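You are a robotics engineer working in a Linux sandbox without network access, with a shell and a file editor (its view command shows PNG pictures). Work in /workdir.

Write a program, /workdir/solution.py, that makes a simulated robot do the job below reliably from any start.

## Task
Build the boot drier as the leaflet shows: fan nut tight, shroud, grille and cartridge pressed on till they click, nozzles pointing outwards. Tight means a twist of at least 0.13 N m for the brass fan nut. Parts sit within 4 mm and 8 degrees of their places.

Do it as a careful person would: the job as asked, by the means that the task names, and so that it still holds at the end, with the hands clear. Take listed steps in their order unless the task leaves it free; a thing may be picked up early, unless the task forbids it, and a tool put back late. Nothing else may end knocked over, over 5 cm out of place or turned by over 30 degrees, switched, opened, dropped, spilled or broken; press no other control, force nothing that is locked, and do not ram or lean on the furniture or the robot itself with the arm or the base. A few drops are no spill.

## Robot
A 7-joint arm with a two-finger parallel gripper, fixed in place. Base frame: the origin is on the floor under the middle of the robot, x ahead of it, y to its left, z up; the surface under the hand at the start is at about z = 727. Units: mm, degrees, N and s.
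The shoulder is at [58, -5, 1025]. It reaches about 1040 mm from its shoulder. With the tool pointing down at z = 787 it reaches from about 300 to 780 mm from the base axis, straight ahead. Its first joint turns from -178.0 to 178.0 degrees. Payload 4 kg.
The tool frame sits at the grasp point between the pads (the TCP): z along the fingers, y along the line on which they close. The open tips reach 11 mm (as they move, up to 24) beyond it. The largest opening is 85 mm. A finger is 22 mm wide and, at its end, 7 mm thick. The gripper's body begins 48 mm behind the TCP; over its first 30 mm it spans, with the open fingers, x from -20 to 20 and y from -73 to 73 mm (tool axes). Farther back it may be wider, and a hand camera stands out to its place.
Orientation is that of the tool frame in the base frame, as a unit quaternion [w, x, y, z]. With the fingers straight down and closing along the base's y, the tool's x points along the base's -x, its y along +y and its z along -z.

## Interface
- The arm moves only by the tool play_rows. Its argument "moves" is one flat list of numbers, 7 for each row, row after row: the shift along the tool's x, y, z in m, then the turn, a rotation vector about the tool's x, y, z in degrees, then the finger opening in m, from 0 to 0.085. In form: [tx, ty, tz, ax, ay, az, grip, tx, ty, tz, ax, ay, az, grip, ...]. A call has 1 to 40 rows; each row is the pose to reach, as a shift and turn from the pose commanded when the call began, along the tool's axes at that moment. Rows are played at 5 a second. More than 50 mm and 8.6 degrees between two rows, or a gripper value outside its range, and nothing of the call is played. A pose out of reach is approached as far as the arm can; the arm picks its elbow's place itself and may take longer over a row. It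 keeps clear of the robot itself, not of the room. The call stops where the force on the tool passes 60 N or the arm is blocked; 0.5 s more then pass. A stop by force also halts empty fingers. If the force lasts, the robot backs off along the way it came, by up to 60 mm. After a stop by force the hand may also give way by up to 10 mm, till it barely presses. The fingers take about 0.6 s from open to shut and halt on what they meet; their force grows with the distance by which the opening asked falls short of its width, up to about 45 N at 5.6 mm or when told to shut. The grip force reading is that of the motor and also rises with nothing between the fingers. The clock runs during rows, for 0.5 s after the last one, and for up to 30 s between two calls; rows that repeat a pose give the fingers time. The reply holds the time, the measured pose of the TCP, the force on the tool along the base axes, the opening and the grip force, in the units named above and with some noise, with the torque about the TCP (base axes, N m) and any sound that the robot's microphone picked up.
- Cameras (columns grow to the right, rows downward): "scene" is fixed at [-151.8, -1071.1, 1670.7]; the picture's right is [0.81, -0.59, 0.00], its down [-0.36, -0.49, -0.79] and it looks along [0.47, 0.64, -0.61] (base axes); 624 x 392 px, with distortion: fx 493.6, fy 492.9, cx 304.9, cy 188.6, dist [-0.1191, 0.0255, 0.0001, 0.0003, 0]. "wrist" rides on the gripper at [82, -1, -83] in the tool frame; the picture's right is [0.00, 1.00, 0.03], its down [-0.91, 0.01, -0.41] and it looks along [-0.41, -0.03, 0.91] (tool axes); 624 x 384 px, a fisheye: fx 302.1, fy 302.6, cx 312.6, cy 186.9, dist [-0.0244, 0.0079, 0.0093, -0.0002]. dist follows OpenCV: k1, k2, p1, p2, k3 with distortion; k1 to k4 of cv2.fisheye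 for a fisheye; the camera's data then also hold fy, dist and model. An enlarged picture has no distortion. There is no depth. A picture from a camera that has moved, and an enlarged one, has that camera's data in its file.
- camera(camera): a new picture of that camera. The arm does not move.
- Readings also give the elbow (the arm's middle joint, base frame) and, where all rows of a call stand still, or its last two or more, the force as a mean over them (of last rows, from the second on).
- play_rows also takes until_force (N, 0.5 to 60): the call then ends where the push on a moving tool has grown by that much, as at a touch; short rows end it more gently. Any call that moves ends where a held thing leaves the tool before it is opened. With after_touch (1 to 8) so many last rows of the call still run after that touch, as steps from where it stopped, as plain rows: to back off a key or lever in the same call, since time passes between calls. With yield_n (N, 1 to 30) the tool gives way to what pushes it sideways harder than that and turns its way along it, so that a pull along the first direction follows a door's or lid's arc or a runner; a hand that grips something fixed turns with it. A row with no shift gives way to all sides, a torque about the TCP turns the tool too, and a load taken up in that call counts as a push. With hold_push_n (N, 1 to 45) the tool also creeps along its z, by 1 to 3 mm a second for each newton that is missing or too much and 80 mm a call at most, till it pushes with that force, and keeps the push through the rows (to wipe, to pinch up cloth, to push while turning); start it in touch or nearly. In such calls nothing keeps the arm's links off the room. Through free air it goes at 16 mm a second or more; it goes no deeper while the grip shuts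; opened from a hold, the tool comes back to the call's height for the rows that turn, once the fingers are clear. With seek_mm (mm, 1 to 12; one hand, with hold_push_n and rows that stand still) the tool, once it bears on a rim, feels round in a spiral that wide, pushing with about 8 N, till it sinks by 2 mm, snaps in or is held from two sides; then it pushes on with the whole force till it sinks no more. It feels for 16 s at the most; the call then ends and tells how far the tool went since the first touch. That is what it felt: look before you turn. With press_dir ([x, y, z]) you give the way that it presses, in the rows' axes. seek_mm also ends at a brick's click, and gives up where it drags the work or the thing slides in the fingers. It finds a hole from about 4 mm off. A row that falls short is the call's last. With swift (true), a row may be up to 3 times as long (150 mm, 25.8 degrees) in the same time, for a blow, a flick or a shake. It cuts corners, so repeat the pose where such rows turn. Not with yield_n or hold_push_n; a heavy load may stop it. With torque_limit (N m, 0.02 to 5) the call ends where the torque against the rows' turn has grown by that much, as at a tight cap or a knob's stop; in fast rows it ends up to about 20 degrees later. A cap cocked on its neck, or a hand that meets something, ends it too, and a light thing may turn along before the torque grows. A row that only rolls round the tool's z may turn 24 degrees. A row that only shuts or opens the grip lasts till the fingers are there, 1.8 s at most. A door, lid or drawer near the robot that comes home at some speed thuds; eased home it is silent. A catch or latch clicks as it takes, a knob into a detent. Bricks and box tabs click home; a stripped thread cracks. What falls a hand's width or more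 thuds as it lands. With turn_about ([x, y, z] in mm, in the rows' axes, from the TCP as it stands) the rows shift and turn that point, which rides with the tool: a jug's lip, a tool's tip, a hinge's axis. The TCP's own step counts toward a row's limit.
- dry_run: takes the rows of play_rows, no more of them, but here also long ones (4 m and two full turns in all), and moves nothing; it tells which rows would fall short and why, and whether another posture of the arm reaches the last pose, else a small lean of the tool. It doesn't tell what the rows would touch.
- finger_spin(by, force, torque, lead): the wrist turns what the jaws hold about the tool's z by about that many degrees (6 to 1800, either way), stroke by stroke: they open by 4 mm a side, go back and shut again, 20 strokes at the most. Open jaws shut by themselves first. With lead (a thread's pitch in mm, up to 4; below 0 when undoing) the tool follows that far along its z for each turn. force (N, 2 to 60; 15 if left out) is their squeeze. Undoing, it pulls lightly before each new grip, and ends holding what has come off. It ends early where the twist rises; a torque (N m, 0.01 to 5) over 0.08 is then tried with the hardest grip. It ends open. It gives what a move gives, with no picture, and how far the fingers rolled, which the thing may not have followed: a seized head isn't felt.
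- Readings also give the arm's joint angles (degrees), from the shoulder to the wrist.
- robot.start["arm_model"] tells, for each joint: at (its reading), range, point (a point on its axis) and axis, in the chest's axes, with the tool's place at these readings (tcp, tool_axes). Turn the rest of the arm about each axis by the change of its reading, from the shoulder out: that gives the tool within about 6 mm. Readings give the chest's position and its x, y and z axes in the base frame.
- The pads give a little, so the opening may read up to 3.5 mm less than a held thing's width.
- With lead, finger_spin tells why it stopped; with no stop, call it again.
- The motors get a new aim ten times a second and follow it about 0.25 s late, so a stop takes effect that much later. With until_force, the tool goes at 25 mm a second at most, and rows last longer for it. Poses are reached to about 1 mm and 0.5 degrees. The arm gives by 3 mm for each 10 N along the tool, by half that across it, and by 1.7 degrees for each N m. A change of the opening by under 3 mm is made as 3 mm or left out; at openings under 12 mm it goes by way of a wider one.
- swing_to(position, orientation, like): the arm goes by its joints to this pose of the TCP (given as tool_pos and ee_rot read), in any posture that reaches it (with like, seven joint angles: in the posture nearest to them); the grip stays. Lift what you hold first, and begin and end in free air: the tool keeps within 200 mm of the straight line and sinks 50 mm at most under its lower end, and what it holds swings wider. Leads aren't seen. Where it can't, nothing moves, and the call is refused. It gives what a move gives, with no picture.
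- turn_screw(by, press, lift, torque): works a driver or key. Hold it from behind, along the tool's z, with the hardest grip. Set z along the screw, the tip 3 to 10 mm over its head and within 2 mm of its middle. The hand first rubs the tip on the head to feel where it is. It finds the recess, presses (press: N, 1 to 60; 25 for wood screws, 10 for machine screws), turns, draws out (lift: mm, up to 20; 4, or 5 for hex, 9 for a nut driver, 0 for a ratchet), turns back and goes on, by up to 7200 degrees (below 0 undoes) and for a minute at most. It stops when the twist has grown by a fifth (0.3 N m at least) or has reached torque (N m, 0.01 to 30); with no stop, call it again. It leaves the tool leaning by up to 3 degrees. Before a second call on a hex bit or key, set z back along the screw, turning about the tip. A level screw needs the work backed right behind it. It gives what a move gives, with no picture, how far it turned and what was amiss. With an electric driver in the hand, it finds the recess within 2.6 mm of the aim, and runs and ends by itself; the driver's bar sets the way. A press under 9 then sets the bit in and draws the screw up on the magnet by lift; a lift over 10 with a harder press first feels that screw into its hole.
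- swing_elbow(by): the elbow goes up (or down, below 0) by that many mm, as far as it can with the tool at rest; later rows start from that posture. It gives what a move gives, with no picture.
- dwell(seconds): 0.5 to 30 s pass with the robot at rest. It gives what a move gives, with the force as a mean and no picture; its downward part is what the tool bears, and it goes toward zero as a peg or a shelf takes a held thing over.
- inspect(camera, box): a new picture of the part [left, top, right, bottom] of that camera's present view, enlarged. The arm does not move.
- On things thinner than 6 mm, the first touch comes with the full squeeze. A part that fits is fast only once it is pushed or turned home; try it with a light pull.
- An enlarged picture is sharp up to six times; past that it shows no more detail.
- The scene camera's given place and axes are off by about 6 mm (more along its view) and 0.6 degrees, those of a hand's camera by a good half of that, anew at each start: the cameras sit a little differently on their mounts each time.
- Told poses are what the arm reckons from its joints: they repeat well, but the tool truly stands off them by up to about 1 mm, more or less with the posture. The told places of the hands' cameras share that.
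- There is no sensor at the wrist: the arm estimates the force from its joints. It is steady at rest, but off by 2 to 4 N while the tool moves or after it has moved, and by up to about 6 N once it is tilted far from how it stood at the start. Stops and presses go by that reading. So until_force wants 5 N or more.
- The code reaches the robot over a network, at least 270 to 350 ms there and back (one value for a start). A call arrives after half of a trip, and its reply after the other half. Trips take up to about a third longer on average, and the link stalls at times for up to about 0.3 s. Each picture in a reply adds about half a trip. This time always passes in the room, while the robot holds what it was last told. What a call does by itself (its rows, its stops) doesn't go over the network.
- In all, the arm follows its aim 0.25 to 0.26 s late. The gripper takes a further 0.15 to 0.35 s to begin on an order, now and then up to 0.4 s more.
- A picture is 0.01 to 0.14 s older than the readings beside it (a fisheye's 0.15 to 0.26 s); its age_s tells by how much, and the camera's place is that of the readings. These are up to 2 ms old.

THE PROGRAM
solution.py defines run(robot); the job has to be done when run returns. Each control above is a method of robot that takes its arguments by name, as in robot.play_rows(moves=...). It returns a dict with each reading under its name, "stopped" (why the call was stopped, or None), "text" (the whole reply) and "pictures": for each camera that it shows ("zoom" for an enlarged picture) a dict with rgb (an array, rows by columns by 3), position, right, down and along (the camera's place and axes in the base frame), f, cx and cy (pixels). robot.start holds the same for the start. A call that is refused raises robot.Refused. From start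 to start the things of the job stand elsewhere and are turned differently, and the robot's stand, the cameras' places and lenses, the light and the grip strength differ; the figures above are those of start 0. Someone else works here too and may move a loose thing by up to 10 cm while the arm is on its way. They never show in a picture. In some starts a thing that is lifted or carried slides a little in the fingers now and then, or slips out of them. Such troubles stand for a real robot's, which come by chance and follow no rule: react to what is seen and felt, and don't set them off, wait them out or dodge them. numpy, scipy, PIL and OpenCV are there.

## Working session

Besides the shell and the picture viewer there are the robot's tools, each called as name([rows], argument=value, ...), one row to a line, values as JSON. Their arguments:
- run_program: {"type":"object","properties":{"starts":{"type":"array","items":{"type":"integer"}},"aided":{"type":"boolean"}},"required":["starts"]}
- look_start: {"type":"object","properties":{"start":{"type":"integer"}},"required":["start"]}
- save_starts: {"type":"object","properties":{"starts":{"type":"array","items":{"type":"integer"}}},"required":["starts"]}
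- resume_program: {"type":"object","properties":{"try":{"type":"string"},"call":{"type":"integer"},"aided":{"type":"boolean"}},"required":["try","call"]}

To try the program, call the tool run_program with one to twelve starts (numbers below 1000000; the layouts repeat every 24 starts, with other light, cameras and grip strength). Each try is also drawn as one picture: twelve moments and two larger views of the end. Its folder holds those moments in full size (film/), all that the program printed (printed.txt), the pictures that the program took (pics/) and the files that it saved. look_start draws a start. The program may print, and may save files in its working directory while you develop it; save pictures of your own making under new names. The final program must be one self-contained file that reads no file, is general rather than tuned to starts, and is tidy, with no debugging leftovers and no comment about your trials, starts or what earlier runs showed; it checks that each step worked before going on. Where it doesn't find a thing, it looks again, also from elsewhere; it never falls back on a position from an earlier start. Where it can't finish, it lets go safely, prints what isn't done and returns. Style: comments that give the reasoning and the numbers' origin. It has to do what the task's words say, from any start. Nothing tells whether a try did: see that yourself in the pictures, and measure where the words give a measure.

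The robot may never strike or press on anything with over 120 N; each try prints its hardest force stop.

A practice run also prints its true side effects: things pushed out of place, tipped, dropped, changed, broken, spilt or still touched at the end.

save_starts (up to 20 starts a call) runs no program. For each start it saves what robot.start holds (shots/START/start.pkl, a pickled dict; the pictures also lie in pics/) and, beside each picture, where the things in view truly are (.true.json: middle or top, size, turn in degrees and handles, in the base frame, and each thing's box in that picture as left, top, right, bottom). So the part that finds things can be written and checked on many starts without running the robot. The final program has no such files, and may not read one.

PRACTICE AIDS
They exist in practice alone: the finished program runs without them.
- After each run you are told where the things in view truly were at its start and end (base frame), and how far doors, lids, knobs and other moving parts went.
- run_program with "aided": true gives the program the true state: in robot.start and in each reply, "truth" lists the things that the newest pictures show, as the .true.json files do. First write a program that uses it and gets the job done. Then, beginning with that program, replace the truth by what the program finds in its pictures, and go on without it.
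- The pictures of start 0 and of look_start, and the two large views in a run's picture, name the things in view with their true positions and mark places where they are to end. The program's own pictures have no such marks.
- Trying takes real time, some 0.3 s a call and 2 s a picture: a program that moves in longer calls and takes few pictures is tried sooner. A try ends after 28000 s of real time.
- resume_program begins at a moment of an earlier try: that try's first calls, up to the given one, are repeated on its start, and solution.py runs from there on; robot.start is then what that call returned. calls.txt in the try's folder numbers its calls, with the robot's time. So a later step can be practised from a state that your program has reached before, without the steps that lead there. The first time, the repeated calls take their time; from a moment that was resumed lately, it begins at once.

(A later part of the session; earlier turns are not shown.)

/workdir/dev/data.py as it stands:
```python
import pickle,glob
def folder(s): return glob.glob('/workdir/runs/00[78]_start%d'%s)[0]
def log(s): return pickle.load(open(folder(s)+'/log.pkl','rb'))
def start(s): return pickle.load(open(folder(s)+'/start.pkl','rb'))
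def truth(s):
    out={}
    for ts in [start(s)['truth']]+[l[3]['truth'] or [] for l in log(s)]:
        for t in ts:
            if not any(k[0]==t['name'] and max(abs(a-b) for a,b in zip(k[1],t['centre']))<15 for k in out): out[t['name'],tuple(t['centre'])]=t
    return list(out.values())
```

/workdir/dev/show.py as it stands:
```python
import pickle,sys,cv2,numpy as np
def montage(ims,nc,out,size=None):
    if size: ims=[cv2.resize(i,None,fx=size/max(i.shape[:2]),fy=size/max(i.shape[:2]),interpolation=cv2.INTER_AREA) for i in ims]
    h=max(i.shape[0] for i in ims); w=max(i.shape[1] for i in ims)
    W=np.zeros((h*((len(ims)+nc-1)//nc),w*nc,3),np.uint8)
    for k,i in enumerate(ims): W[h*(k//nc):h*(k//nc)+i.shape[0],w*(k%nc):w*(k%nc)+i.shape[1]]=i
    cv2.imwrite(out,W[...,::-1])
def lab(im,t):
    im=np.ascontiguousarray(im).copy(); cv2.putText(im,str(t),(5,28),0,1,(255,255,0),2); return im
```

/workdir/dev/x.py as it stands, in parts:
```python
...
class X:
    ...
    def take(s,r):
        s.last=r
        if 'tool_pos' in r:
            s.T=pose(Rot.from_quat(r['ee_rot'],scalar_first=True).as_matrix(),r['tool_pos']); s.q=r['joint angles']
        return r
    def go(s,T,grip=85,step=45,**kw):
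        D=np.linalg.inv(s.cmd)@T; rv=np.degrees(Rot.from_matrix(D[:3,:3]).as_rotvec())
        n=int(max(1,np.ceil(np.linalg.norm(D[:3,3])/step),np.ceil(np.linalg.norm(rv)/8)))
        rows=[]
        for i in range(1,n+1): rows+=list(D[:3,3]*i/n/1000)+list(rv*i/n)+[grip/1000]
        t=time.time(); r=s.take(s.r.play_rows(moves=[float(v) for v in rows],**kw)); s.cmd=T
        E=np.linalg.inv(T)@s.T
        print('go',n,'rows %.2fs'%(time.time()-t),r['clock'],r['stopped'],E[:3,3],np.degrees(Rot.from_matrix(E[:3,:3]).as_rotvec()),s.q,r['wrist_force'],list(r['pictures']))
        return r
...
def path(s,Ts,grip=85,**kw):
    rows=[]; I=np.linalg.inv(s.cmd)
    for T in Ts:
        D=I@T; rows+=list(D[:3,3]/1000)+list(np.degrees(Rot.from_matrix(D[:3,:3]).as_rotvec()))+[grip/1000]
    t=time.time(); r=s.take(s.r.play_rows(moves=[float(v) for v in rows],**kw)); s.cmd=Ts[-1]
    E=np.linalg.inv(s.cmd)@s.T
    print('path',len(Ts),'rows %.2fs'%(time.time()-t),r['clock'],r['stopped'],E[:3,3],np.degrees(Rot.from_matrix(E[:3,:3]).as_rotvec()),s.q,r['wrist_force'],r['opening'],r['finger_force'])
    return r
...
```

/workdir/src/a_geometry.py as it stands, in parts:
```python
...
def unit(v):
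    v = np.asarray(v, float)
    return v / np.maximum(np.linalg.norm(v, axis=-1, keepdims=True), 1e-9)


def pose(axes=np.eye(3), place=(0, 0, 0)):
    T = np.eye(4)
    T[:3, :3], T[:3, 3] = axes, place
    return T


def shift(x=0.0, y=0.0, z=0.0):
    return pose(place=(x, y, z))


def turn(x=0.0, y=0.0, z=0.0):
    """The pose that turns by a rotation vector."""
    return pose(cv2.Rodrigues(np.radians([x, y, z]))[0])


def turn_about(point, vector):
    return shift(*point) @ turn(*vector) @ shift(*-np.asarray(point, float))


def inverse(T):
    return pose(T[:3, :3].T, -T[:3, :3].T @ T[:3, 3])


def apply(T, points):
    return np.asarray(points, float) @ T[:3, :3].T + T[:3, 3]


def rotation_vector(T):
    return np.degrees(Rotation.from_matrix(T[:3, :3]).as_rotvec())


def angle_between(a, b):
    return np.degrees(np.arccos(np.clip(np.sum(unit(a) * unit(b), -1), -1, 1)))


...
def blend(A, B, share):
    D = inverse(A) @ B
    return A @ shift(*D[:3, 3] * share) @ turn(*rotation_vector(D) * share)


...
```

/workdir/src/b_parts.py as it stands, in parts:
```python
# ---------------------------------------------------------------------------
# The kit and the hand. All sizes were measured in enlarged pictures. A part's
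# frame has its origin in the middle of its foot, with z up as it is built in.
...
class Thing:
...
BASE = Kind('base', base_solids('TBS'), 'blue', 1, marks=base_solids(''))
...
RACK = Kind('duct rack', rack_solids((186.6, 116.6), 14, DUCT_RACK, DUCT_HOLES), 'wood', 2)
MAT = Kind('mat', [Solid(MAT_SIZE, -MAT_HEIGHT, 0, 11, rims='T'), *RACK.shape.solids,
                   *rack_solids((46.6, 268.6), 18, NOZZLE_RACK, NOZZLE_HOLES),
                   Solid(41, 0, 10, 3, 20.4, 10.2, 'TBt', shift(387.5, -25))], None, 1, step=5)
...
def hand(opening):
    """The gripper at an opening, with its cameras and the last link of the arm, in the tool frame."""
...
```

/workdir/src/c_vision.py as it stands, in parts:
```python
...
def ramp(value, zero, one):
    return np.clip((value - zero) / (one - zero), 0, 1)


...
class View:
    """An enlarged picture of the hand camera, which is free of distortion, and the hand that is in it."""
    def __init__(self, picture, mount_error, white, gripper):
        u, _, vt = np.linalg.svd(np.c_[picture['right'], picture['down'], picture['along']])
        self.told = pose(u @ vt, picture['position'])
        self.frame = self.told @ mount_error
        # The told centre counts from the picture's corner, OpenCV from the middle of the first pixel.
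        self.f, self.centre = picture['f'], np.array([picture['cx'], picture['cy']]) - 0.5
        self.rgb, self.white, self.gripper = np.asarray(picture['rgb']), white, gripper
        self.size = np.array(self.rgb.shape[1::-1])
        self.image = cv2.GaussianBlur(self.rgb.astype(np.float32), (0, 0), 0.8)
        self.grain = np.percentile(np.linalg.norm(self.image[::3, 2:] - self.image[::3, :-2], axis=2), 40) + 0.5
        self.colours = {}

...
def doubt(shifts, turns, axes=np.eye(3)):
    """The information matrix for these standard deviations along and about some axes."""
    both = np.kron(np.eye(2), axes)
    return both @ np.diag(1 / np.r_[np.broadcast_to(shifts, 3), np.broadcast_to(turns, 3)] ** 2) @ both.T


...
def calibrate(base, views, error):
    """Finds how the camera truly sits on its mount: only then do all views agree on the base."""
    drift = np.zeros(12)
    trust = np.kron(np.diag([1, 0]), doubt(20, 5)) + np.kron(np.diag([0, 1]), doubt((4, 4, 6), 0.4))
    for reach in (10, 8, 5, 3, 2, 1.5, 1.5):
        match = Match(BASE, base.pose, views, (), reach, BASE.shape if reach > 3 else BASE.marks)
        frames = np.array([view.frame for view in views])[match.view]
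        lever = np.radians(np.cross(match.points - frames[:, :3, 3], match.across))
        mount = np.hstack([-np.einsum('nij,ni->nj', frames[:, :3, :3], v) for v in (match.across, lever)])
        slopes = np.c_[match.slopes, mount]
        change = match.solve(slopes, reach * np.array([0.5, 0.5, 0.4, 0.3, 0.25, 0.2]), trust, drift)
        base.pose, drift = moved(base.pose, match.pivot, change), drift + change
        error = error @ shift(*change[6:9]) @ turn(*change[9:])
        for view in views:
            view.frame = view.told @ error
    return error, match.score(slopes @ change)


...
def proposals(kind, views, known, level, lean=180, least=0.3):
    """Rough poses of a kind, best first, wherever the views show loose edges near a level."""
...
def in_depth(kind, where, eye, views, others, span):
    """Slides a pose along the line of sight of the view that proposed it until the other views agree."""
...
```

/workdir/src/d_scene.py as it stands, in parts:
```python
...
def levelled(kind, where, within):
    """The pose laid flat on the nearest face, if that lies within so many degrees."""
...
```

View /workdir/v/a.png

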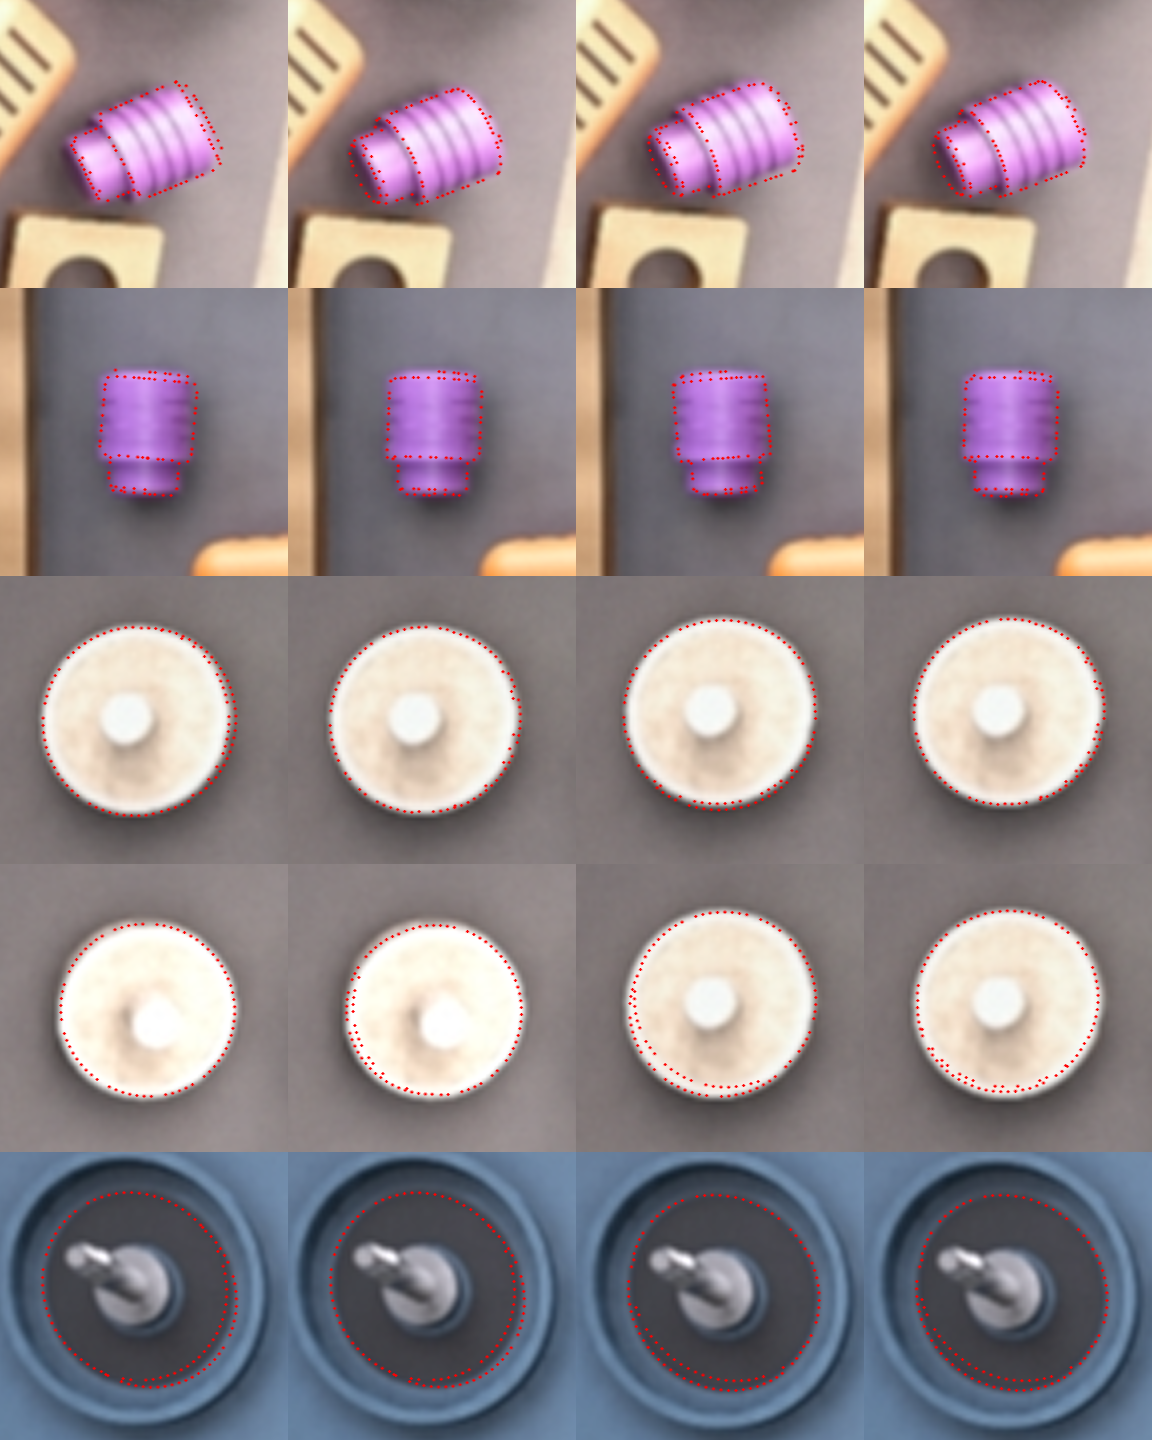

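```bash
cd /workdir
cat > src/e_arm.py <<'E'


# ---------------------------------------------------------------------------
# The arm and its camera.
# ---------------------------------------------------------------------------

# From the arm's model: shoulder, link lengths and joint ranges. Its small sideways offsets are left out.
SHOULDER = np.array([60.0, 0.0, 1024.8])
UPPER_ARM, FOREARM, HAND_LENGTH = 420.8, 314.4, 309.5
JOINT_LOW = np.array([-175, -126, -175, 2, -175, -117, -175])
JOINT_HIGH = np.array([175, 126, 175, 145, 175, 117, 175])
SWIVELS = np.arange(-60, 61, 15)


def bends(about_z, about_y):
    """Rotation matrices for turns about z and then about the new y."""
    a, b = np.broadcast_arrays(np.radians(about_z), np.radians(about_y))
    ca, sa, cb, sb = np.cos(a), np.sin(a), np.cos(b), np.sin(b)
    return np.stack([ca * cb, -sa, ca * sb, sa * cb, ca, sa * sb, -sb, 0 * a, cb], -1).reshape(*a.shape, 3, 3)


def forward(joints):
    """The tool's pose and the elbow's place at these joint angles."""
    upper, lower, wrist, roll = bends([joints[0], -joints[2], -joints[4], 180 - joints[6]], [*joints[1::2], 0])
    elbow, axes = SHOULDER + UPPER_ARM * upper[:, 2], upper @ lower @ wrist @ roll
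    return pose(axes, elbow + FOREARM * upper @ lower[:, 2] + HAND_LENGTH * axes[:, 2]), elbow


def postures(tool, margin=10):
    """Rows of joint angles that reach a pose with the elbow up, each joint that far inside its range."""
    wrist = tool[:3, 3] - HAND_LENGTH * tool[:3, 2] - SHOULDER
    span = np.linalg.norm(wrist)
    if not 240 < span < UPPER_ARM + FOREARM - 1:
        return np.zeros((0, 7))
    along = (span ** 2 + UPPER_ARM ** 2 - FOREARM ** 2) / (2 * span)
    side, swivel = unit(np.cross(UP, wrist)), np.radians(SWIVELS)[:, None]
    elbow = unit(wrist) * along + np.sqrt(UPPER_ARM ** 2 - along ** 2) * (
        np.cos(swivel) * np.cross(unit(wrist), side) + np.sin(swivel) * side)
    ahead = np.where(elbow[:, :2] @ wrist[:2] < 0, -1, 1)
    q1, q2 = np.degrees([np.arctan2(ahead * elbow[:, 1], ahead * elbow[:, 0]), ahead * np.arccos(elbow[:, 2] / UPPER_ARM)])
    upper = bends(q1, q2)
    lower = np.einsum('nij,ni->nj', upper, unit(wrist - elbow))
    q3, q4 = np.degrees([-np.arctan2(lower[:, 1], lower[:, 0]), np.arccos(lower[:, 2])])
    m = (upper @ bends(-q3, q4)).transpose(0, 2, 1) @ tool[:3, :3] * (-1, -1, 1)
    rows = np.vstack([np.c_[q1, q2, q3, q4, np.degrees(np.c_[-np.arctan2(s * m[:, 1, 2], s * m[:, 0, 2]),
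                                                             s * np.arccos(np.clip(m[:, 2, 2], -1, 1)),
                                                             -np.arctan2(s * m[:, 2, 1], -s * m[:, 2, 0])])]
                      for s in (1, -1)])
    return rows[np.all((rows > JOINT_LOW + margin) & (rows < JOINT_HIGH - margin), 1)]


def awkwardness(joints):
    """A cost for postures with the elbow turned aside or with joints near their ends."""
    room = np.minimum(joints - JOINT_LOW, JOINT_HIGH - joints)
    return np.abs(joints[..., 2]) / 60 + np.sum(ramp(room, 35, 5) ** 2, -1)


def nearest_posture(tool, joints, margin=10):
    rows = postures(tool, margin)
    return rows[np.argmin(np.linalg.norm(rows - joints, axis=1))] if len(rows) else None


class Arm:
    def __init__(self, robot):
        self.robot, self.asked_opening = robot, 85.0
        self.read(robot.start)
        self.lens = lens = robot.start['pictures']['wrist']
        self.mount = inverse(self.pose) @ pose(np.c_[lens['right'], lens['down'], lens['along']], lens['position'])
        self.mount_error, self.white = np.eye(4), np.ones(3)

    def read(self, reply):
        w, *xyz = reply['ee_rot']
        self.pose = pose(Rotation.from_quat([*xyz, w]).as_matrix(), reply['tool_pos'])
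        self.joints, self.opening = np.array(reply['joint angles'], float), reply['opening']
        self.force = np.array(reply['wrist_force'], float)
        return reply

    def play(self, poses, **options):
        """Plays poses as rows. They count from the measured pose, so the arm's steady sag drops out."""
        steps = [inverse(self.pose) @ T for T in poses]
        rows = [[*step[:3, 3] / 1000, *rotation_vector(step), self.asked_opening / 1000] for step in steps]
        return self.read(self.robot.play_rows(moves=np.round(rows, 6).ravel().tolist(), **options))

    def line(self, goal, speed=150, rest=0, **options):
        """Goes straight to a pose at so many mm a second (five rows) and stays there for `rest` rows."""
        distance, angle = gap(self.pose, goal)
        count = int(np.clip(np.ceil(max(5 * distance / speed, angle / 6)), 1, 40 - rest))
        return self.play([blend(self.pose, goal, min(1, (i + 1) / count)) for i in range(count + rest)], **options)

    def jaws(self, opening):
        self.asked_opening = float(np.clip(opening, 0, 85))
        return self.play([self.pose])

    def swing(self, goal, joints):
        x, y, z, w = Rotation.from_matrix(goal[:3, :3]).as_quat().tolist()
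        return self.read(self.robot.swing_to(position=goal[:3, 3].tolist(), orientation=[w, x, y, z], like=joints.tolist()))

    def picture(self, point, radius):
        """A view of a ball round a point. The fisheye is near enough equiangular for choosing the box."""
        p = apply(inverse(self.pose @ self.mount @ self.mount_error), point)
        middle = unit(p[:2]) * np.radians(angle_between(p, UP)) * self.lens['f'] + (self.lens['cx'], self.lens['cy'])
        size = np.array(np.shape(self.lens['rgb'])[1::-1])
        half = np.clip(self.lens['f'] * np.arctan(radius / np.linalg.norm(p)), 40, size[1] / 2)
        middle = np.clip(middle, half, size - half)
        reply = self.robot.inspect(camera='wrist', box=np.r_[middle - half, middle + half].round().astype(int).tolist())
        return View(reply['pictures']['zoom'], self.mount_error, self.white, Thing(hand(round(self.opening)), self.pose))

    def looking(self, eye, point, heading):
        """The tool's pose that puts the camera at `eye` with the point 12 degrees over its axis, clear of the fingers."""
        along = unit(np.subtract(point, eye))
        right = unit(np.cross(along, turn(z=heading)[:3, 0]))
        return pose(np.c_[right, np.cross(along, right), along], eye) @ turn(x=-12) @ inverse(self.mount)
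E
cat > solution.py <<'E'
import glob,sys,pickle,time,contextlib
for _f in sorted(glob.glob('/workdir/src/*.py')): exec(compile(open(_f).read(),_f,'exec'))
np.set_printoptions(precision=1,suppress=True,linewidth=170)
def run(robot):
  arm=Arm(robot); log=[]
  def go(cands):
    best=None
    for c,T in cands:
        for q in postures(T):
            k=c+awkwardness(q)+np.abs(q-arm.joints).max()/200
            if best is None or k<best[0]: best=(k,T,q)
    if best is None: print('none'); return False
    _,T,q=best; t=time.time(); q0=arm.joints; c0=go.c
    try: r=arm.swing(T,q)
    except robot.Refused as e:
        print('refused',e,q0,q); m=(q0+q)/2; arm.swing(forward(m)[0],m); r=arm.swing(T,q)
    go.c=r['clock']; print('swing %.1f real %.1f sim'%(time.time()-t,go.c-c0),'dq %.0f'%np.abs(q-q0).max(),q,arm.joints-q,np.array(gap(T,arm.pose)),np.array(gap(forward(arm.joints)[0],arm.pose)),r['stopped']); return True
  go.c=0
  def shot(p,r,tag):
    v=arm.picture(p,r); log.append((tag,arm.pose,dict(rgb=v.rgb,position=v.told[:3,3],right=v.told[:3,0],down=v.told[:3,1],along=v.told[:3,2],f=v.f,cx=v.centre[0]+.5,cy=v.centre[1]+.5))); return v
  with contextlib.redirect_stdout(open('out.txt','w')):
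   try:
    pickle.dump(robot.start.get('truth'),open('truth.pkl','wb')); print(robot.start['chest position'])
    vs=[]
    for y in (-200,20,240):
        p=np.array([630,y,740.]); go([(0,arm.looking([570,y*.9,1280],p,0))]); vs.append(shot(p,330,'first'))
    px=np.vstack([v.image[::8,::8].reshape(-1,3) for v in vs]); px=px[(px.max(1)<240)&(px.min(1)>25)]; w=np.median(px/px.mean(1,keepdims=True),0)
    for v in vs: v.white=w
    R=[]
    for sc,T,v in proposals(BASE,vs,[],790,lean=40)[:2]:
        for a in (0,180): R.append(fit(BASE,in_depth(BASE,levelled(BASE,T,50)@turn(z=a),v.eye,vs,(),60)[0],vs,(),(20,12,8,4,2)))
    B=max(R,key=lambda r:r[1])[0]; print([r[1] for r in R]); R=[]
    for sc,T,v in proposals(RACK,vs,[],B[2,3]+9,lean=40)[:3]:
        T=fit(RACK,in_depth(RACK,levelled(RACK,T,50),v.eye,vs,(),20)[0],vs,(),(12,8,4,2),doubt(10,(.05,.05,10)))[0]
        R+=[fit(MAT,T@turn_about(RACK.shape.middle,(0,0,a)),vs,(),(15,10,6,3),doubt(10,(.05,.05,10))) for a in (0,180)]
    M=max(R,key=lambda r:r[1])[0]; print([r[1] for r in R]); pickle.dump((B,M),open('first.pkl','wb'))
    for i,x in enumerate((-480,-255,-30,195,420)):
        for y in (-150,50,250)[::1-2*(i%2)]:
            p=apply(M,[x,y,0]); az=np.degrees(np.arctan2(p[1],p[0]))
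            if go([(abs(b)/100,arm.looking(p+480*UP-b*unit(p*(1,1,0)),p,az)) for b in range(-40,300,40)]): shot(p,235,'survey')
    p=apply(B,[0,0,65]); az=np.degrees(np.arctan2(p[1],p[0]))
    for side,lean,head in ((100,35,0),(180,15,120),(180,40,0),(180,15,-120),(-100,35,0)):
        if go([(abs(d)/30+abs(h)/30+l/10,arm.looking(p+340*(turn(z=az+side+d)@turn(y=lean+l))[:3,2],p,az+head+h)) for d in (-40,-20,0,20,40) for h in (-40,-20,0,20,40) for l in (0,10,20)]):
            shot(p,140,'cal')
            if side==100: arm.read(robot.dwell(seconds=1)); shot(p,140,'again')
   finally: pickle.dump(log,open('log.pkl','wb')); sys.stdout.flush()
E
python3 - <<'E'
import sys; sys.path.insert(0,'/workdir/dev')
from lib import *
rng=np.random.default_rng(0)
for _ in range(5):
    T=shift(*rng.uniform([400,-300,800],[700,300,1000]))@turn(z=rng.uniform(-180,180))@turn(x=180)@turn(y=rng.uniform(-40,40))
    t=time.time(); P=postures(T); print(len(P),time.time()-t,max([max(gap(forward(q)[0],T)) for q in P]+[0]))
E
```

```text
12 0.0005941390991210938 1.2074182697257333e-06
17 0.0003223419189453125 2.5776155819154743e-13
0 8.106231689453125e-06 0
16 0.000301361083984375 1.7075472925031877e-06
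16 0.00025010108947753906 1.2074182697257333e-06
```

run_program(starts=[24], aided=true)

```text
start 24: the program crashed; ended at 40 s after 21 calls; force stops 0; side effects: none; picture: runs/010_start24/film.png
truly, at the start (base frame, mm): boot drier base middle [602.0, -201.0, 787.0], turned -95.0 degrees; grey drip dish middle [500.0, 166.0, 747.0], turned -141.0 degrees; long white duct middle [759.0, 22.0, 785.0], turned 178.0 degrees; short yellow duct middle [537.0, 355.0, 743.0], turned 75.0 degrees; orange nozzle middle [649.0, -565.0, 756.0], turned -159.0 degrees; grey drip dish middle [516.0, 15.0, 747.0], turned -136.0 degrees; long white duct middle [671.0, 111.0, 797.0], turned 87.0 degrees; short yellow duct middle [609.0, 236.0, 775.0], turned -38.0 degrees; orange nozzle middle [519.0, -508.0, 756.0], turned -138.0 degrees; grey drip dish middle [373.0, 225.0, 746.0], turned -131.0 degrees; long white duct middle [598.0, 45.0, 797.0], turned 87.0 degrees; orange nozzle middle [491.0, -465.0, 789.0], turned -93.0 degrees; grey drip dish middle [378.0, 80.0, 747.0], turned 64.0 degrees; long white duct middle [601.0, 115.0, 797.0], turned 87.0 degrees; orange nozzle middle [344.0, -449.0, 756.0], turned 125.0 degrees; black fan rotor middle [409.0, -133.0, 752.0], turned -113.0 degrees
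truly, at the end (base frame, mm): boot drier base middle [602.0, -201.0, 787.0], turned -95.0 degrees; grey drip dish middle [500.0, 166.0, 747.0], turned -141.0 degrees; long white duct middle [759.0, 22.0, 785.0], turned 178.0 degrees; short yellow duct middle [537.0, 355.0, 743.0], turned 75.0 degrees; orange nozzle middle [649.0, -565.0, 756.0], turned -159.0 degrees; grey drip dish middle [516.0, 15.0, 747.0], turned -136.0 degrees; long white duct middle [671.0, 111.0, 797.0], turned 87.0 degrees; short yellow duct middle [609.0, 236.0, 775.0], turned -38.0 degrees; orange nozzle middle [519.0, -508.0, 756.0], turned -138.0 degrees; grey drip dish middle [373.0, 225.0, 746.0], turned -131.0 degrees; long white duct middle [598.0, 45.0, 797.0], turned 87.0 degrees; orange nozzle middle [491.0, -465.0, 789.0], turned -93.0 degrees; grey drip dish middle [378.0, 80.0, 747.0], turned 64.0 degrees; long white duct middle [601.0, 115.0, 797.0], turned 87.0 degrees; orange nozzle middle [344.0, -449.0, 756.0], turned 125.0 degrees; black fan rotor middle [409.0, -133.0, 752.0], turned -113.0 degrees
Traceback (most recent call last):
  File "solution.py", line 14, in go
    try: r=arm.swing(T,q)
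           ~~~~~~~~~^^^^^
  File "/workdir/src/e_arm.py", line 96, in swing
    return self.read(self.robot.swing_to(position=goal[:3, 3].tolist(), orientation=[w, x, y, z], like=joints.tolist()))
                     ~~~~~~~~~~~~~~~~~~~^^^^^^^^^^^^^^^^^^^^^^^^^^^^^^^^^^^^^^^^^^^^^^^^^^^^^^^^^^^^^^^^^^^^^^^^^^^^^^^
Refused: it found no way there; nothing moved

During handling of the above exception, another exception occurred:

Traceback (most recent call last):
  File "solution.py", line 40, in run
    if go([(abs(b)/100,arm.looking(p+480*UP-b*unit(p*(1,1,0)),p,az)) for b in range(-40,300,40)]): shot(p,235,'survey')
       ~~^^^^^^^^^^^^^^^^^^^^^^^^^^^^^^^^^^^^^^^^^^^^^^^^^^^^^^^^^^^^^^^^^^^^^^^^^^^^^^^^^^^^^^^^
  File "solution.py", line 16, in go
    print('refused',e,q0,q); m=(q0+q)/2; arm.swing(forward(m)[0],m); r=arm.swing(T,q)
                                                                       ~~~~~~~~~^^^^^
  File "/workdir/src/e_arm.py", line 96, in swing
    return self.read(self.robot.swing_to(position=goal[:3, 3].tolist(), orientation=[w, x, y, z], like=joints.tolist()))
                     ~~~~~~~~~~~~~~~~~~~^^^^^^^^^^^^^^^^^^^^^^^^^^^^^^^^^^^^^^^^^^^^^^^^^^^^^^^^^^^^^^^^^^^^^^^^^^^^^^^
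Refused: it found no way there; nothing moved
```

```bash
cd /workdir && cat runs/010_start24/out.txt; cut -c1-250 runs/010_start24/calls.txt | tail -5
```

```text
[-0.0, -0.0, 1024.7]
swing 3.3 real 9.8 sim dq 177 [-23.    9.2   0.   78.1  -4.1  69.2  18.9] [ 0.7  0.1  1.2 -0.1 -0.7  0.3  0.6] [0.3 0.6] [0.9 0.1] None
swing 1.0 real 3.2 sim dq 33 [  6.8   5.4  -0.   82.4   6.3  69.6 -13. ] [-1.5  0.1 -1.7 -0.2  0.3  0.2 -0.3] [0.9 0.5] [1.2 0.1] None
swing 1.0 real 3.1 sim dq 28 [ 33.5  14.9  -0.   70.5  13.9  76.  -40.4] [-0.9 -0.1 -1.4  0.2  0.5 -0.2 -0.4] [0.8 0.5] [0.8 0.1] None
[np.float64(0.6247417836148512), np.float64(0.4980601333296627), np.float64(0.6240345002001819), np.float64(0.49837723191474076)]
[np.float64(0.38271011247009756), np.float64(0.6014212408883296), np.float64(0.6014879191024814), np.float64(0.3822129611565921), np.float64(0.3827548687066419), np.float64(0.6016763143851428)]
swing 1.6 real 4.7 sim dq 25 [ 47.    1.3   0.   95.3   7.   67.6 -17.5] [-4.  -0.1 -4.   0.2  0.1 -0.2  0. ] [0.9 0.5] [1.2 0.1] None
swing 1.0 real 2.9 sim dq 28 [ 31.4  23.2   0.   67.2   5.4  73.2 -11.8] [-0.2  0.1 -0.2 -0.1  0.   0.1  0.2] [0.4 0.5] [0.7 0.1] None
swing 1.2 real 3.3 sim dq 36 [23.2 44.9  0.  31.4  5.  82.4 -9. ] [ 0.5 -0.1  2.2  0.2 -1.7 -0.2  0.6] [0.5 0.5] [1.4 0.1] None
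swing 0.7 real 2.4 sim dq 17 [ 6.5 44.5 -0.  30.1  4.2 88.8 -7.2] [ 0.1 -0.1  1.   0.2 -0.7 -0.1  0.4] [0.8 0.5] [1.9 0.2] None
swing 1.3 real 3.9 sim dq 53 [ 10.4  12.    0.   83.1   5.1  68.5 -10.6] [-0.8 -0.2 -0.9  0.3  0.2 -0.4 -0.3] [0.8 0.6] [1.7 0.1] None
swing 0.9 real 2.8 sim dq 27 [ 20.4 -14.7   0.  109.    6.7  69.9 -16.3] [-0.8 -0.1 -0.3  0.1 -0.3 -0.3  0.3] [0.6 0.5] [1.2 0.1] None
refused it found no way there; nothing moved [ 19.6 -14.8  -0.3 109.1   6.4  69.6 -16. ] [-21.  -13.1   0.  108.    3.9  68.4  -6.5]
15 33.3 s swing_to
16 33.7 s inspect
17 36.1 s swing_to
18 36.5 s inspect
19 39.0 s swing_to
```

```bash
cd /workdir && python3 - <<'E'
p='src/e_arm.py'; s=open(p).read()
s=s.replace("JOINT_LOW = np.array([-175, -126,","JOINT_LOW = np.array([-175, -126,")
s=s.replace("""    return np.abs(joints[..., 2]) / 60 + np.sum(ramp(room, 35, 5) ** 2, -1)""","""    return np.abs(joints[..., 2]) / 60 + np.sum(ramp(room, 35, 5) ** 2, -1) + 2 * ramp(joints[..., 1], 0, -15)""")
s=s.replace("with the elbow turned aside or with joints near their ends","with the elbow turned aside, or back towards the mast, or with joints near their ends")
open(p,'w').write(s)
p='solution.py'; s=open(p).read()
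s=s.replace("print('refused',e,q0,q); m=(q0+q)/2; arm.swing(forward(m)[0],m); r=arm.swing(T,q)","print('refused',e,q0,q); return go([c for c in cands if c[1] is not T])")
open(p,'w').write(s)
E
```

```text
(no output)
```

run_program(starts=[24,25,27,29,31,32,34,46], aided=true)

```text
start 24: the program ran to its end; ended at 115 s after 48 calls; force stops 0; side effects: none; picture: runs/011_start24/film.png
truly, at the start (base frame, mm): boot drier base middle [602.0, -201.0, 787.0], turned -95.0 degrees; grey drip dish middle [500.0, 166.0, 747.0], turned -141.0 degrees; long white duct middle [759.0, 22.0, 785.0], turned 178.0 degrees; short yellow duct middle [537.0, 355.0, 743.0], turned 75.0 degrees; orange nozzle middle [649.0, -565.0, 756.0], turned -159.0 degrees; grey drip dish middle [516.0, 15.0, 747.0], turned -136.0 degrees; long white duct middle [671.0, 111.0, 797.0], turned 87.0 degrees; short yellow duct middle [609.0, 236.0, 775.0], turned -38.0 degrees; orange nozzle middle [519.0, -508.0, 756.0], turned -138.0 degrees; grey drip dish middle [373.0, 225.0, 746.0], turned -131.0 degrees; long white duct middle [598.0, 45.0, 797.0], turned 87.0 degrees; orange nozzle middle [491.0, -465.0, 789.0], turned -93.0 degrees; grey drip dish middle [378.0, 80.0, 747.0], turned 64.0 degrees; long white duct middle [601.0, 115.0, 797.0], turned 87.0 degrees; orange nozzle middle [344.0, -449.0, 756.0], turned 125.0 degrees; black fan rotor middle [409.0, -133.0, 752.0], turned -113.0 degrees
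truly, at the end (base frame, mm): boot drier base middle [602.0, -201.0, 787.0], turned -95.0 degrees; grey drip dish middle [500.0, 166.0, 747.0], turned -141.0 degrees; long white duct middle [759.0, 22.0, 785.0], turned 178.0 degrees; short yellow duct middle [537.0, 355.0, 743.0], turned 75.0 degrees; orange nozzle middle [649.0, -565.0, 756.0], turned -159.0 degrees; grey drip dish middle [516.0, 15.0, 747.0], turned -136.0 degrees; long white duct middle [671.0, 111.0, 797.0], turned 87.0 degrees; short yellow duct middle [609.0, 236.0, 775.0], turned -38.0 degrees; orange nozzle middle [519.0, -508.0, 756.0], turned -138.0 degrees; grey drip dish middle [373.0, 225.0, 746.0], turned -131.0 degrees; long white duct middle [598.0, 45.0, 797.0], turned 87.0 degrees; orange nozzle middle [491.0, -465.0, 789.0], turned -93.0 degrees; grey drip dish middle [378.0, 80.0, 747.0], turned 64.0 degrees; long white duct middle [601.0, 115.0, 797.0], turned 87.0 degrees; orange nozzle middle [344.0, -449.0, 756.0], turned 125.0 degrees; black fan rotor middle [409.0, -133.0, 752.0], turned -113.0 degrees

start 25: the program ran to its end; ended at 105 s after 48 calls; force stops 0; side effects: none; picture: runs/011_start25/film.png
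truly, at the start (base frame, mm): boot drier base middle [750.0, -33.0, 795.0], turned -75.0 degrees; grey drip dish middle [529.0, 325.0, 757.0], turned 34.0 degrees; long white duct middle [800.0, 202.0, 795.0], turned -28.0 degrees; short yellow duct middle [663.0, 388.0, 785.0], turned 69.0 degrees; orange nozzle middle [722.0, -307.0, 799.0], turned -88.0 degrees; grey drip dish middle [537.0, 154.0, 757.0], turned 14.0 degrees; long white duct middle [703.0, 277.0, 807.0], turned 92.0 degrees; short yellow duct middle [607.0, 395.0, 785.0], turned -34.0 degrees; orange nozzle middle [660.0, -384.0, 766.0], turned -108.0 degrees; grey drip dish middle [377.0, 353.0, 752.0], turned 118.0 degrees; long white duct middle [636.0, 205.0, 807.0], turned 92.0 degrees; orange nozzle middle [572.0, -312.0, 799.0], turned -88.0 degrees; grey drip dish middle [382.0, 179.0, 753.0], turned 161.0 degrees; long white duct middle [633.0, 274.0, 807.0], turned 92.0 degrees; orange nozzle middle [418.0, -287.0, 766.0], turned 136.0 degrees; black fan rotor middle [497.0, 35.0, 762.0], turned 47.0 degrees
truly, at the end (base frame, mm): boot drier base middle [750.0, -33.0, 795.0], turned -75.0 degrees; grey drip dish middle [529.0, 325.0, 757.0], turned 34.0 degrees; long white duct middle [800.0, 202.0, 795.0], turned -28.0 degrees; short yellow duct middle [663.0, 388.0, 785.0], turned 69.0 degrees; orange nozzle middle [722.0, -307.0, 799.0], turned -88.0 degrees; grey drip dish middle [537.0, 154.0, 757.0], turned 14.0 degrees; long white duct middle [703.0, 277.0, 807.0], turned 92.0 degrees; short yellow duct middle [607.0, 395.0, 785.0], turned -34.0 degrees; orange nozzle middle [660.0, -384.0, 766.0], turned -108.0 degrees; grey drip dish middle [377.0, 353.0, 752.0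], turned 118.0 degrees; long white duct middle [636.0, 205.0, 807.0], turned 92.0 degrees; orange nozzle middle [572.0, -312.0, 799.0], turned -88.0 degrees; grey drip dish middle [382.0, 179.0, 753.0], turned 161.0 degrees; long white duct middle [633.0, 274.0, 807.0], turned 92.0 degrees; orange nozzle middle [418.0, -287.0, 766.0], turned 136.0 degrees; black fan rotor middle [497.0, 35.0, 762.0], turned 47.0 degrees

start 27: the program ran to its end; ended at 105 s after 48 calls; force stops 0; side effects: none; picture: runs/011_start27/film.png
truly, at the start (base frame, mm): boot drier base middle [715.0, 0.0, 780.0], turned -73.0 degrees; grey drip dish middle [586.0, 325.0, 740.0], turned 129.0 degrees; long white duct middle [682.0, 191.0, 790.0], turned -109.0 degrees; short yellow duct middle [706.0, 457.0, 756.0], turned 156.0 degrees; orange nozzle middle [886.0, -313.0, 746.0], turned 104.0 degrees; grey drip dish middle [465.0, 78.0, 737.0], turned 56.0 degrees; long white duct middle [622.0, 448.0, 778.0], turned -178.0 degrees; short yellow duct middle [693.0, 243.0, 768.0], turned 96.0 degrees; orange nozzle middle [740.0, -269.0, 783.0], turned -84.0 degrees; grey drip dish middle [449.0, 368.0, 740.0], turned 130.0 degrees; long white duct middle [679.0, 382.0, 790.0], turned 96.0 degrees; orange nozzle middle [652.0, -363.0, 749.0], turned -68.0 degrees; grey drip dish middle [430.0, 199.0, 728.0], turned -80.0 degrees; long white duct middle [686.0, 312.0, 790.0], turned 96.0 degrees; orange nozzle middle [608.0, -277.0, 783.0], turned 115.0 degrees; black fan rotor middle [571.0, 150.0, 745.0], turned 161.0 degrees
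truly, at the end (base frame, mm): boot drier base middle [715.0, 0.0, 780.0], turned -73.0 degrees; grey drip dish middle [586.0, 325.0, 740.0], turned 129.0 degrees; long white duct middle [682.0, 191.0, 790.0], turned -109.0 degrees; short yellow duct middle [706.0, 457.0, 756.0], turned 156.0 degrees; orange nozzle middle [886.0, -313.0, 746.0], turned 104.0 degrees; grey drip dish middle [465.0, 78.0, 737.0], turned 56.0 degrees; long white duct middle [622.0, 448.0, 778.0], turned -178.0 degrees; short yellow duct middle [693.0, 243.0, 768.0], turned 96.0 degrees; orange nozzle middle [740.0, -269.0, 783.0], turned -84.0 degrees; grey drip dish middle [449.0, 368.0, 740.0], turned 130.0 degrees; long white duct middle [679.0, 382.0, 790.0], turned 96.0 degrees; orange nozzle middle [652.0, -363.0, 749.0], turned -68.0 degrees; grey drip dish middle [430.0, 199.0, 728.0], turned -80.0 degrees; long white duct middle [686.0, 312.0, 790.0], turned 96.0 degrees; orange nozzle middle [608.0, -277.0, 783.0], turned 115.0 degrees; black fan rotor middle [571.0, 150.0, 745.0], turned 161.0 degrees

start 29: the program ran to its end; ended at 103 s after 48 calls; force stops 0; side effects: none; picture: runs/011_start29/film.png
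truly, at the start (base frame, mm): boot drier base middle [723.0, -62.0, 787.0], turned -14.0 degrees; grey drip dish middle [637.0, 400.0, 749.0], turned -2.0 degrees; long white duct middle [865.0, 322.0, 799.0], turned -26.0 degrees; short yellow duct middle [700.0, 79.0, 777.0], turned -96.0 degrees; orange nozzle middle [809.0, -315.0, 746.0], turned 70.0 degrees; grey drip dish middle [661.0, 180.0, 749.0], turned 159.0 degrees; long white duct middle [827.0, 219.0, 799.0], turned 74.0 degrees; short yellow duct middle [803.0, 348.0, 777.0], turned 38.0 degrees; orange nozzle middle [776.0, -406.0, 746.0], turned -67.0 degrees; grey drip dish middle [457.0, 321.0, 737.0], turned -27.0 degrees; long white duct middle [741.0, 171.0, 799.0], turned 165.0 degrees; orange nozzle middle [498.0, -341.0, 758.0], turned 10.0 degrees; grey drip dish middle [557.0, 223.0, 749.0], turned -149.0 degrees; long white duct middle [719.0, 254.0, 799.0], turned 80.0 degrees; orange nozzle middle [375.0, -343.0, 758.0], turned -63.0 degrees; black fan rotor middle [565.0, 104.0, 754.0], turned -180.0 degrees
truly, at the end (base frame, mm): boot drier base middle [723.0, -62.0, 787.0], turned -14.0 degrees; grey drip dish middle [637.0, 400.0, 749.0], turned -2.0 degrees; long white duct middle [865.0, 322.0, 799.0], turned -26.0 degrees; short yellow duct middle [700.0, 79.0, 777.0], turned -96.0 degrees; orange nozzle middle [809.0, -315.0, 746.0], turned 70.0 degrees; grey drip dish middle [661.0, 180.0, 749.0], turned 159.0 degrees; long white duct middle [827.0, 219.0, 799.0], turned 74.0 degrees; short yellow duct middle [803.0, 348.0, 777.0], turned 38.0 degrees; orange nozzle middle [776.0, -406.0, 746.0], turned -67.0 degrees; grey drip dish middle [457.0, 321.0, 737.0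], turned -27.0 degrees; long white duct middle [741.0, 171.0, 799.0], turned 165.0 degrees; orange nozzle middle [498.0, -341.0, 758.0], turned 10.0 degrees; grey drip dish middle [557.0, 223.0, 749.0], turned -149.0 degrees; long white duct middle [719.0, 254.0, 799.0], turned 80.0 degrees; orange nozzle middle [375.0, -343.0, 758.0], turned -63.0 degrees; black fan rotor middle [565.0, 104.0, 754.0], turned -180.0 degrees

start 31: the program ran to its end; ended at 105 s after 48 calls; force stops 0; side effects: none; picture: runs/011_start31/film.png
truly, at the start (base frame, mm): boot drier base middle [747.0, -69.0, 784.0], turned -75.0 degrees; grey drip dish middle [522.0, 344.0, 744.0], turned -91.0 degrees; long white duct middle [808.0, 202.0, 782.0], turned 14.0 degrees; short yellow duct middle [668.0, 416.0, 760.0], turned 170.0 degrees; orange nozzle middle [784.0, -321.0, 753.0], turned 135.0 degrees; grey drip dish middle [564.0, 178.0, 744.0], turned -16.0 degrees; long white duct middle [706.0, 276.0, 794.0], turned 93.0 degrees; short yellow duct middle [611.0, 391.0, 772.0], turned 70.0 degrees; orange nozzle middle [667.0, -312.0, 786.0], turned -87.0 degrees; grey drip dish middle [368.0, 344.0, 739.0], turned -24.0 degrees; long white duct middle [641.0, 201.0, 794.0], turned 93.0 degrees; orange nozzle middle [418.0, -321.0, 747.0], turned -16.0 degrees; grey drip dish middle [453.0, 193.0, 744.0], turned 104.0 degrees; long white duct middle [574.0, 273.0, 794.0], turned 155.0 degrees; orange nozzle middle [605.0, -391.0, 760.0], turned -83.0 degrees; black fan rotor middle [503.0, 61.0, 749.0], turned -6.0 degrees
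truly, at the end (base frame, mm): boot drier base middle [747.0, -69.0, 784.0], turned -75.0 degrees; grey drip dish middle [522.0, 344.0, 744.0], turned -91.0 degrees; long white duct middle [808.0, 202.0, 782.0], turned 14.0 degrees; short yellow duct middle [668.0, 416.0, 760.0], turned 170.0 degrees; orange nozzle middle [784.0, -321.0, 753.0], turned 135.0 degrees; grey drip dish middle [564.0, 178.0, 744.0], turned -16.0 degrees; long white duct middle [706.0, 276.0, 794.0], turned 93.0 degrees; short yellow duct middle [611.0, 391.0, 772.0], turned 70.0 degrees; orange nozzle middle [667.0, -312.0, 786.0], turned -87.0 degrees; grey drip dish middle [368.0, 344.0, 739.0], turned -24.0 degrees; long white duct middle [641.0, 201.0, 794.0], turned 93.0 degrees; orange nozzle middle [418.0, -321.0, 747.0], turned -16.0 degrees; grey drip dish middle [453.0, 193.0, 744.0], turned 104.0 degrees; long white duct middle [574.0, 273.0, 794.0], turned 155.0 degrees; orange nozzle middle [605.0, -391.0, 760.0], turned -83.0 degrees; black fan rotor middle [503.0, 61.0, 749.0], turned -6.0 degrees

start 32: the program ran to its end; ended at 106 s after 48 calls; force stops 0; side effects: none; picture: runs/011_start32/film.png
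truly, at the start (base frame, mm): boot drier base middle [724.0, -28.0, 796.0], turned 77.0 degrees; grey drip dish middle [576.0, 327.0, 758.0], turned -16.0 degrees; long white duct middle [859.0, 211.0, 754.0], turned -156.0 degrees; short yellow duct middle [641.0, 210.0, 786.0], turned -4.0 degrees; orange nozzle middle [768.0, -310.0, 755.0], turned 116.0 degrees; grey drip dish middle [550.0, 213.0, 758.0], turned 80.0 degrees; long white duct middle [609.0, 424.0, 796.0], turned -84.0 degrees; short yellow duct middle [682.0, 483.0, 754.0], turned 102.0 degrees; orange nozzle middle [592.0, -302.0, 801.0], turned -95.0 degrees; grey drip dish middle [426.0, 359.0, 758.0], turned -60.0 degrees; long white duct middle [723.0, 344.0, 808.0], turned 85.0 degrees; orange nozzle middle [343.0, -269.0, 763.0], turned 16.0 degrees; grey drip dish middle [394.0, 229.0, 755.0], turned 42.0 degrees; long white duct middle [647.0, 280.0, 808.0], turned 85.0 degrees; orange nozzle middle [548.0, -354.0, 769.0], turned -43.0 degrees; black fan rotor middle [504.0, -166.0, 763.0], turned -127.0 degrees
truly, at the end (base frame, mm): boot drier base middle [724.0, -28.0, 796.0], turned 77.0 degrees; grey drip dish middle [576.0, 327.0, 758.0], turned -16.0 degrees; long white duct middle [859.0, 211.0, 754.0], turned -156.0 degrees; short yellow duct middle [641.0, 210.0, 786.0], turned -4.0 degrees; orange nozzle middle [768.0, -310.0, 755.0], turned 116.0 degrees; grey drip dish middle [550.0, 213.0, 758.0], turned 80.0 degrees; long white duct middle [609.0, 424.0, 796.0], turned -84.0 degrees; short yellow duct middle [682.0, 483.0, 754.0], turned 102.0 degrees; orange nozzle middle [592.0, -302.0, 801.0], turned -95.0 degrees; grey drip dish middle [426.0, 359.0, 758.0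], turned -60.0 degrees; long white duct middle [723.0, 344.0, 808.0], turned 85.0 degrees; orange nozzle middle [343.0, -269.0, 763.0], turned 16.0 degrees; grey drip dish middle [394.0, 229.0, 755.0], turned 42.0 degrees; long white duct middle [647.0, 280.0, 808.0], turned 85.0 degrees; orange nozzle middle [548.0, -354.0, 769.0], turned -43.0 degrees; black fan rotor middle [504.0, -166.0, 763.0], turned -127.0 degrees

start 34: the program ran to its end; ended at 103 s after 48 calls; force stops 0; side effects: none; picture: runs/011_start34/film.png
truly, at the start (base frame, mm): boot drier base middle [690.0, -126.0, 797.0], turned 159.0 degrees; grey drip dish middle [542.0, 382.0, 759.0], turned -127.0 degrees; long white duct middle [771.0, 218.0, 797.0], turned -55.0 degrees; short yellow duct middle [675.0, 427.0, 787.0], turned 50.0 degrees; orange nozzle middle [688.0, -279.0, 802.0], turned -91.0 degrees; grey drip dish middle [542.0, 242.0, 759.0], turned 61.0 degrees; long white duct middle [703.0, 305.0, 809.0], turned 89.0 degrees; short yellow duct middle [633.0, 307.0, 787.0], turned 89.0 degrees; orange nozzle middle [595.0, -388.0, 768.0], turned -66.0 degrees; grey drip dish middle [390.0, 409.0, 756.0], turned 0.0 degrees; long white duct middle [632.0, 237.0, 809.0], turned 89.0 degrees; orange nozzle middle [538.0, -275.0, 802.0], turned -91.0 degrees; grey drip dish middle [394.0, 234.0, 758.0], turned -41.0 degrees; long white duct middle [635.0, 377.0, 809.0], turned 89.0 degrees; orange nozzle middle [450.0, -263.0, 802.0], turned -9.0 degrees; black fan rotor middle [515.0, 157.0, 764.0], turned -18.0 degrees
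truly, at the end (base frame, mm): boot drier base middle [690.0, -126.0, 797.0], turned 159.0 degrees; grey drip dish middle [542.0, 382.0, 759.0], turned -127.0 degrees; long white duct middle [771.0, 218.0, 797.0], turned -55.0 degrees; short yellow duct middle [675.0, 427.0, 787.0], turned 50.0 degrees; orange nozzle middle [688.0, -279.0, 802.0], turned -91.0 degrees; grey drip dish middle [542.0, 242.0, 759.0], turned 61.0 degrees; long white duct middle [703.0, 305.0, 809.0], turned 89.0 degrees; short yellow duct middle [633.0, 307.0, 787.0], turned 89.0 degrees; orange nozzle middle [595.0, -388.0, 768.0], turned -66.0 degrees; grey drip dish middle [390.0, 409.0, 756.0], turned 0.0 degrees; long white duct middle [632.0, 237.0, 809.0], turned 89.0 degrees; orange nozzle middle [538.0, -275.0, 802.0], turned -91.0 degrees; grey drip dish middle [394.0, 234.0, 758.0], turned -41.0 degrees; long white duct middle [635.0, 377.0, 809.0], turned 89.0 degrees; orange nozzle middle [450.0, -263.0, 802.0], turned -9.0 degrees; black fan rotor middle [515.0, 157.0, 764.0], turned -18.0 degrees

start 46: the program ran to its end; ended at 107 s after 48 calls; force stops 0; side effects: none; picture: runs/011_start46/film.png
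truly, at the start (base frame, mm): boot drier base middle [667.0, 42.0, 790.0], turned -94.0 degrees; grey drip dish middle [501.0, 456.0, 750.0], turned -150.0 degrees; long white duct middle [676.0, 256.0, 800.0], turned -149.0 degrees; short yellow duct middle [570.0, 382.0, 778.0], turned 151.0 degrees; orange nozzle middle [810.0, -232.0, 755.0], turned 78.0 degrees; grey drip dish middle [551.0, 266.0, 750.0], turned -92.0 degrees; long white duct middle [693.0, 371.0, 800.0], turned 94.0 degrees; short yellow duct middle [618.0, 435.0, 778.0], turned 94.0 degrees; orange nozzle middle [663.0, -217.0, 792.0], turned -86.0 degrees; grey drip dish middle [405.0, 376.0, 750.0], turned -64.0 degrees; long white duct middle [629.0, 296.0, 800.0], turned 94.0 degrees; orange nozzle middle [610.0, -312.0, 759.0], turned -171.0 degrees; grey drip dish middle [445.0, 281.0, 750.0], turned 105.0 degrees; long white duct middle [644.0, 490.0, 800.0], turned -164.0 degrees; orange nozzle middle [458.0, -329.0, 759.0], turned 44.0 degrees; black fan rotor middle [464.0, 185.0, 755.0], turned -136.0 degrees
truly, at the end (base frame, mm): boot drier base middle [667.0, 42.0, 790.0], turned -94.0 degrees; grey drip dish middle [501.0, 456.0, 750.0], turned -150.0 degrees; long white duct middle [676.0, 256.0, 800.0], turned -149.0 degrees; short yellow duct middle [570.0, 382.0, 778.0], turned 151.0 degrees; orange nozzle middle [810.0, -232.0, 755.0], turned 78.0 degrees; grey drip dish middle [551.0, 266.0, 750.0], turned -92.0 degrees; long white duct middle [693.0, 371.0, 800.0], turned 94.0 degrees; short yellow duct middle [618.0, 435.0, 778.0], turned 94.0 degrees; orange nozzle middle [663.0, -217.0, 792.0], turned -86.0 degrees; grey drip dish middle [405.0, 376.0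, 750.0], turned -64.0 degrees; long white duct middle [629.0, 296.0, 800.0], turned 94.0 degrees; orange nozzle middle [610.0, -312.0, 759.0], turned -171.0 degrees; grey drip dish middle [445.0, 281.0, 750.0], turned 105.0 degrees; long white duct middle [644.0, 490.0, 800.0], turned -164.0 degrees; orange nozzle middle [458.0, -329.0, 759.0], turned 44.0 degrees; black fan rotor middle [464.0, 185.0, 755.0], turned -136.0 degrees
```

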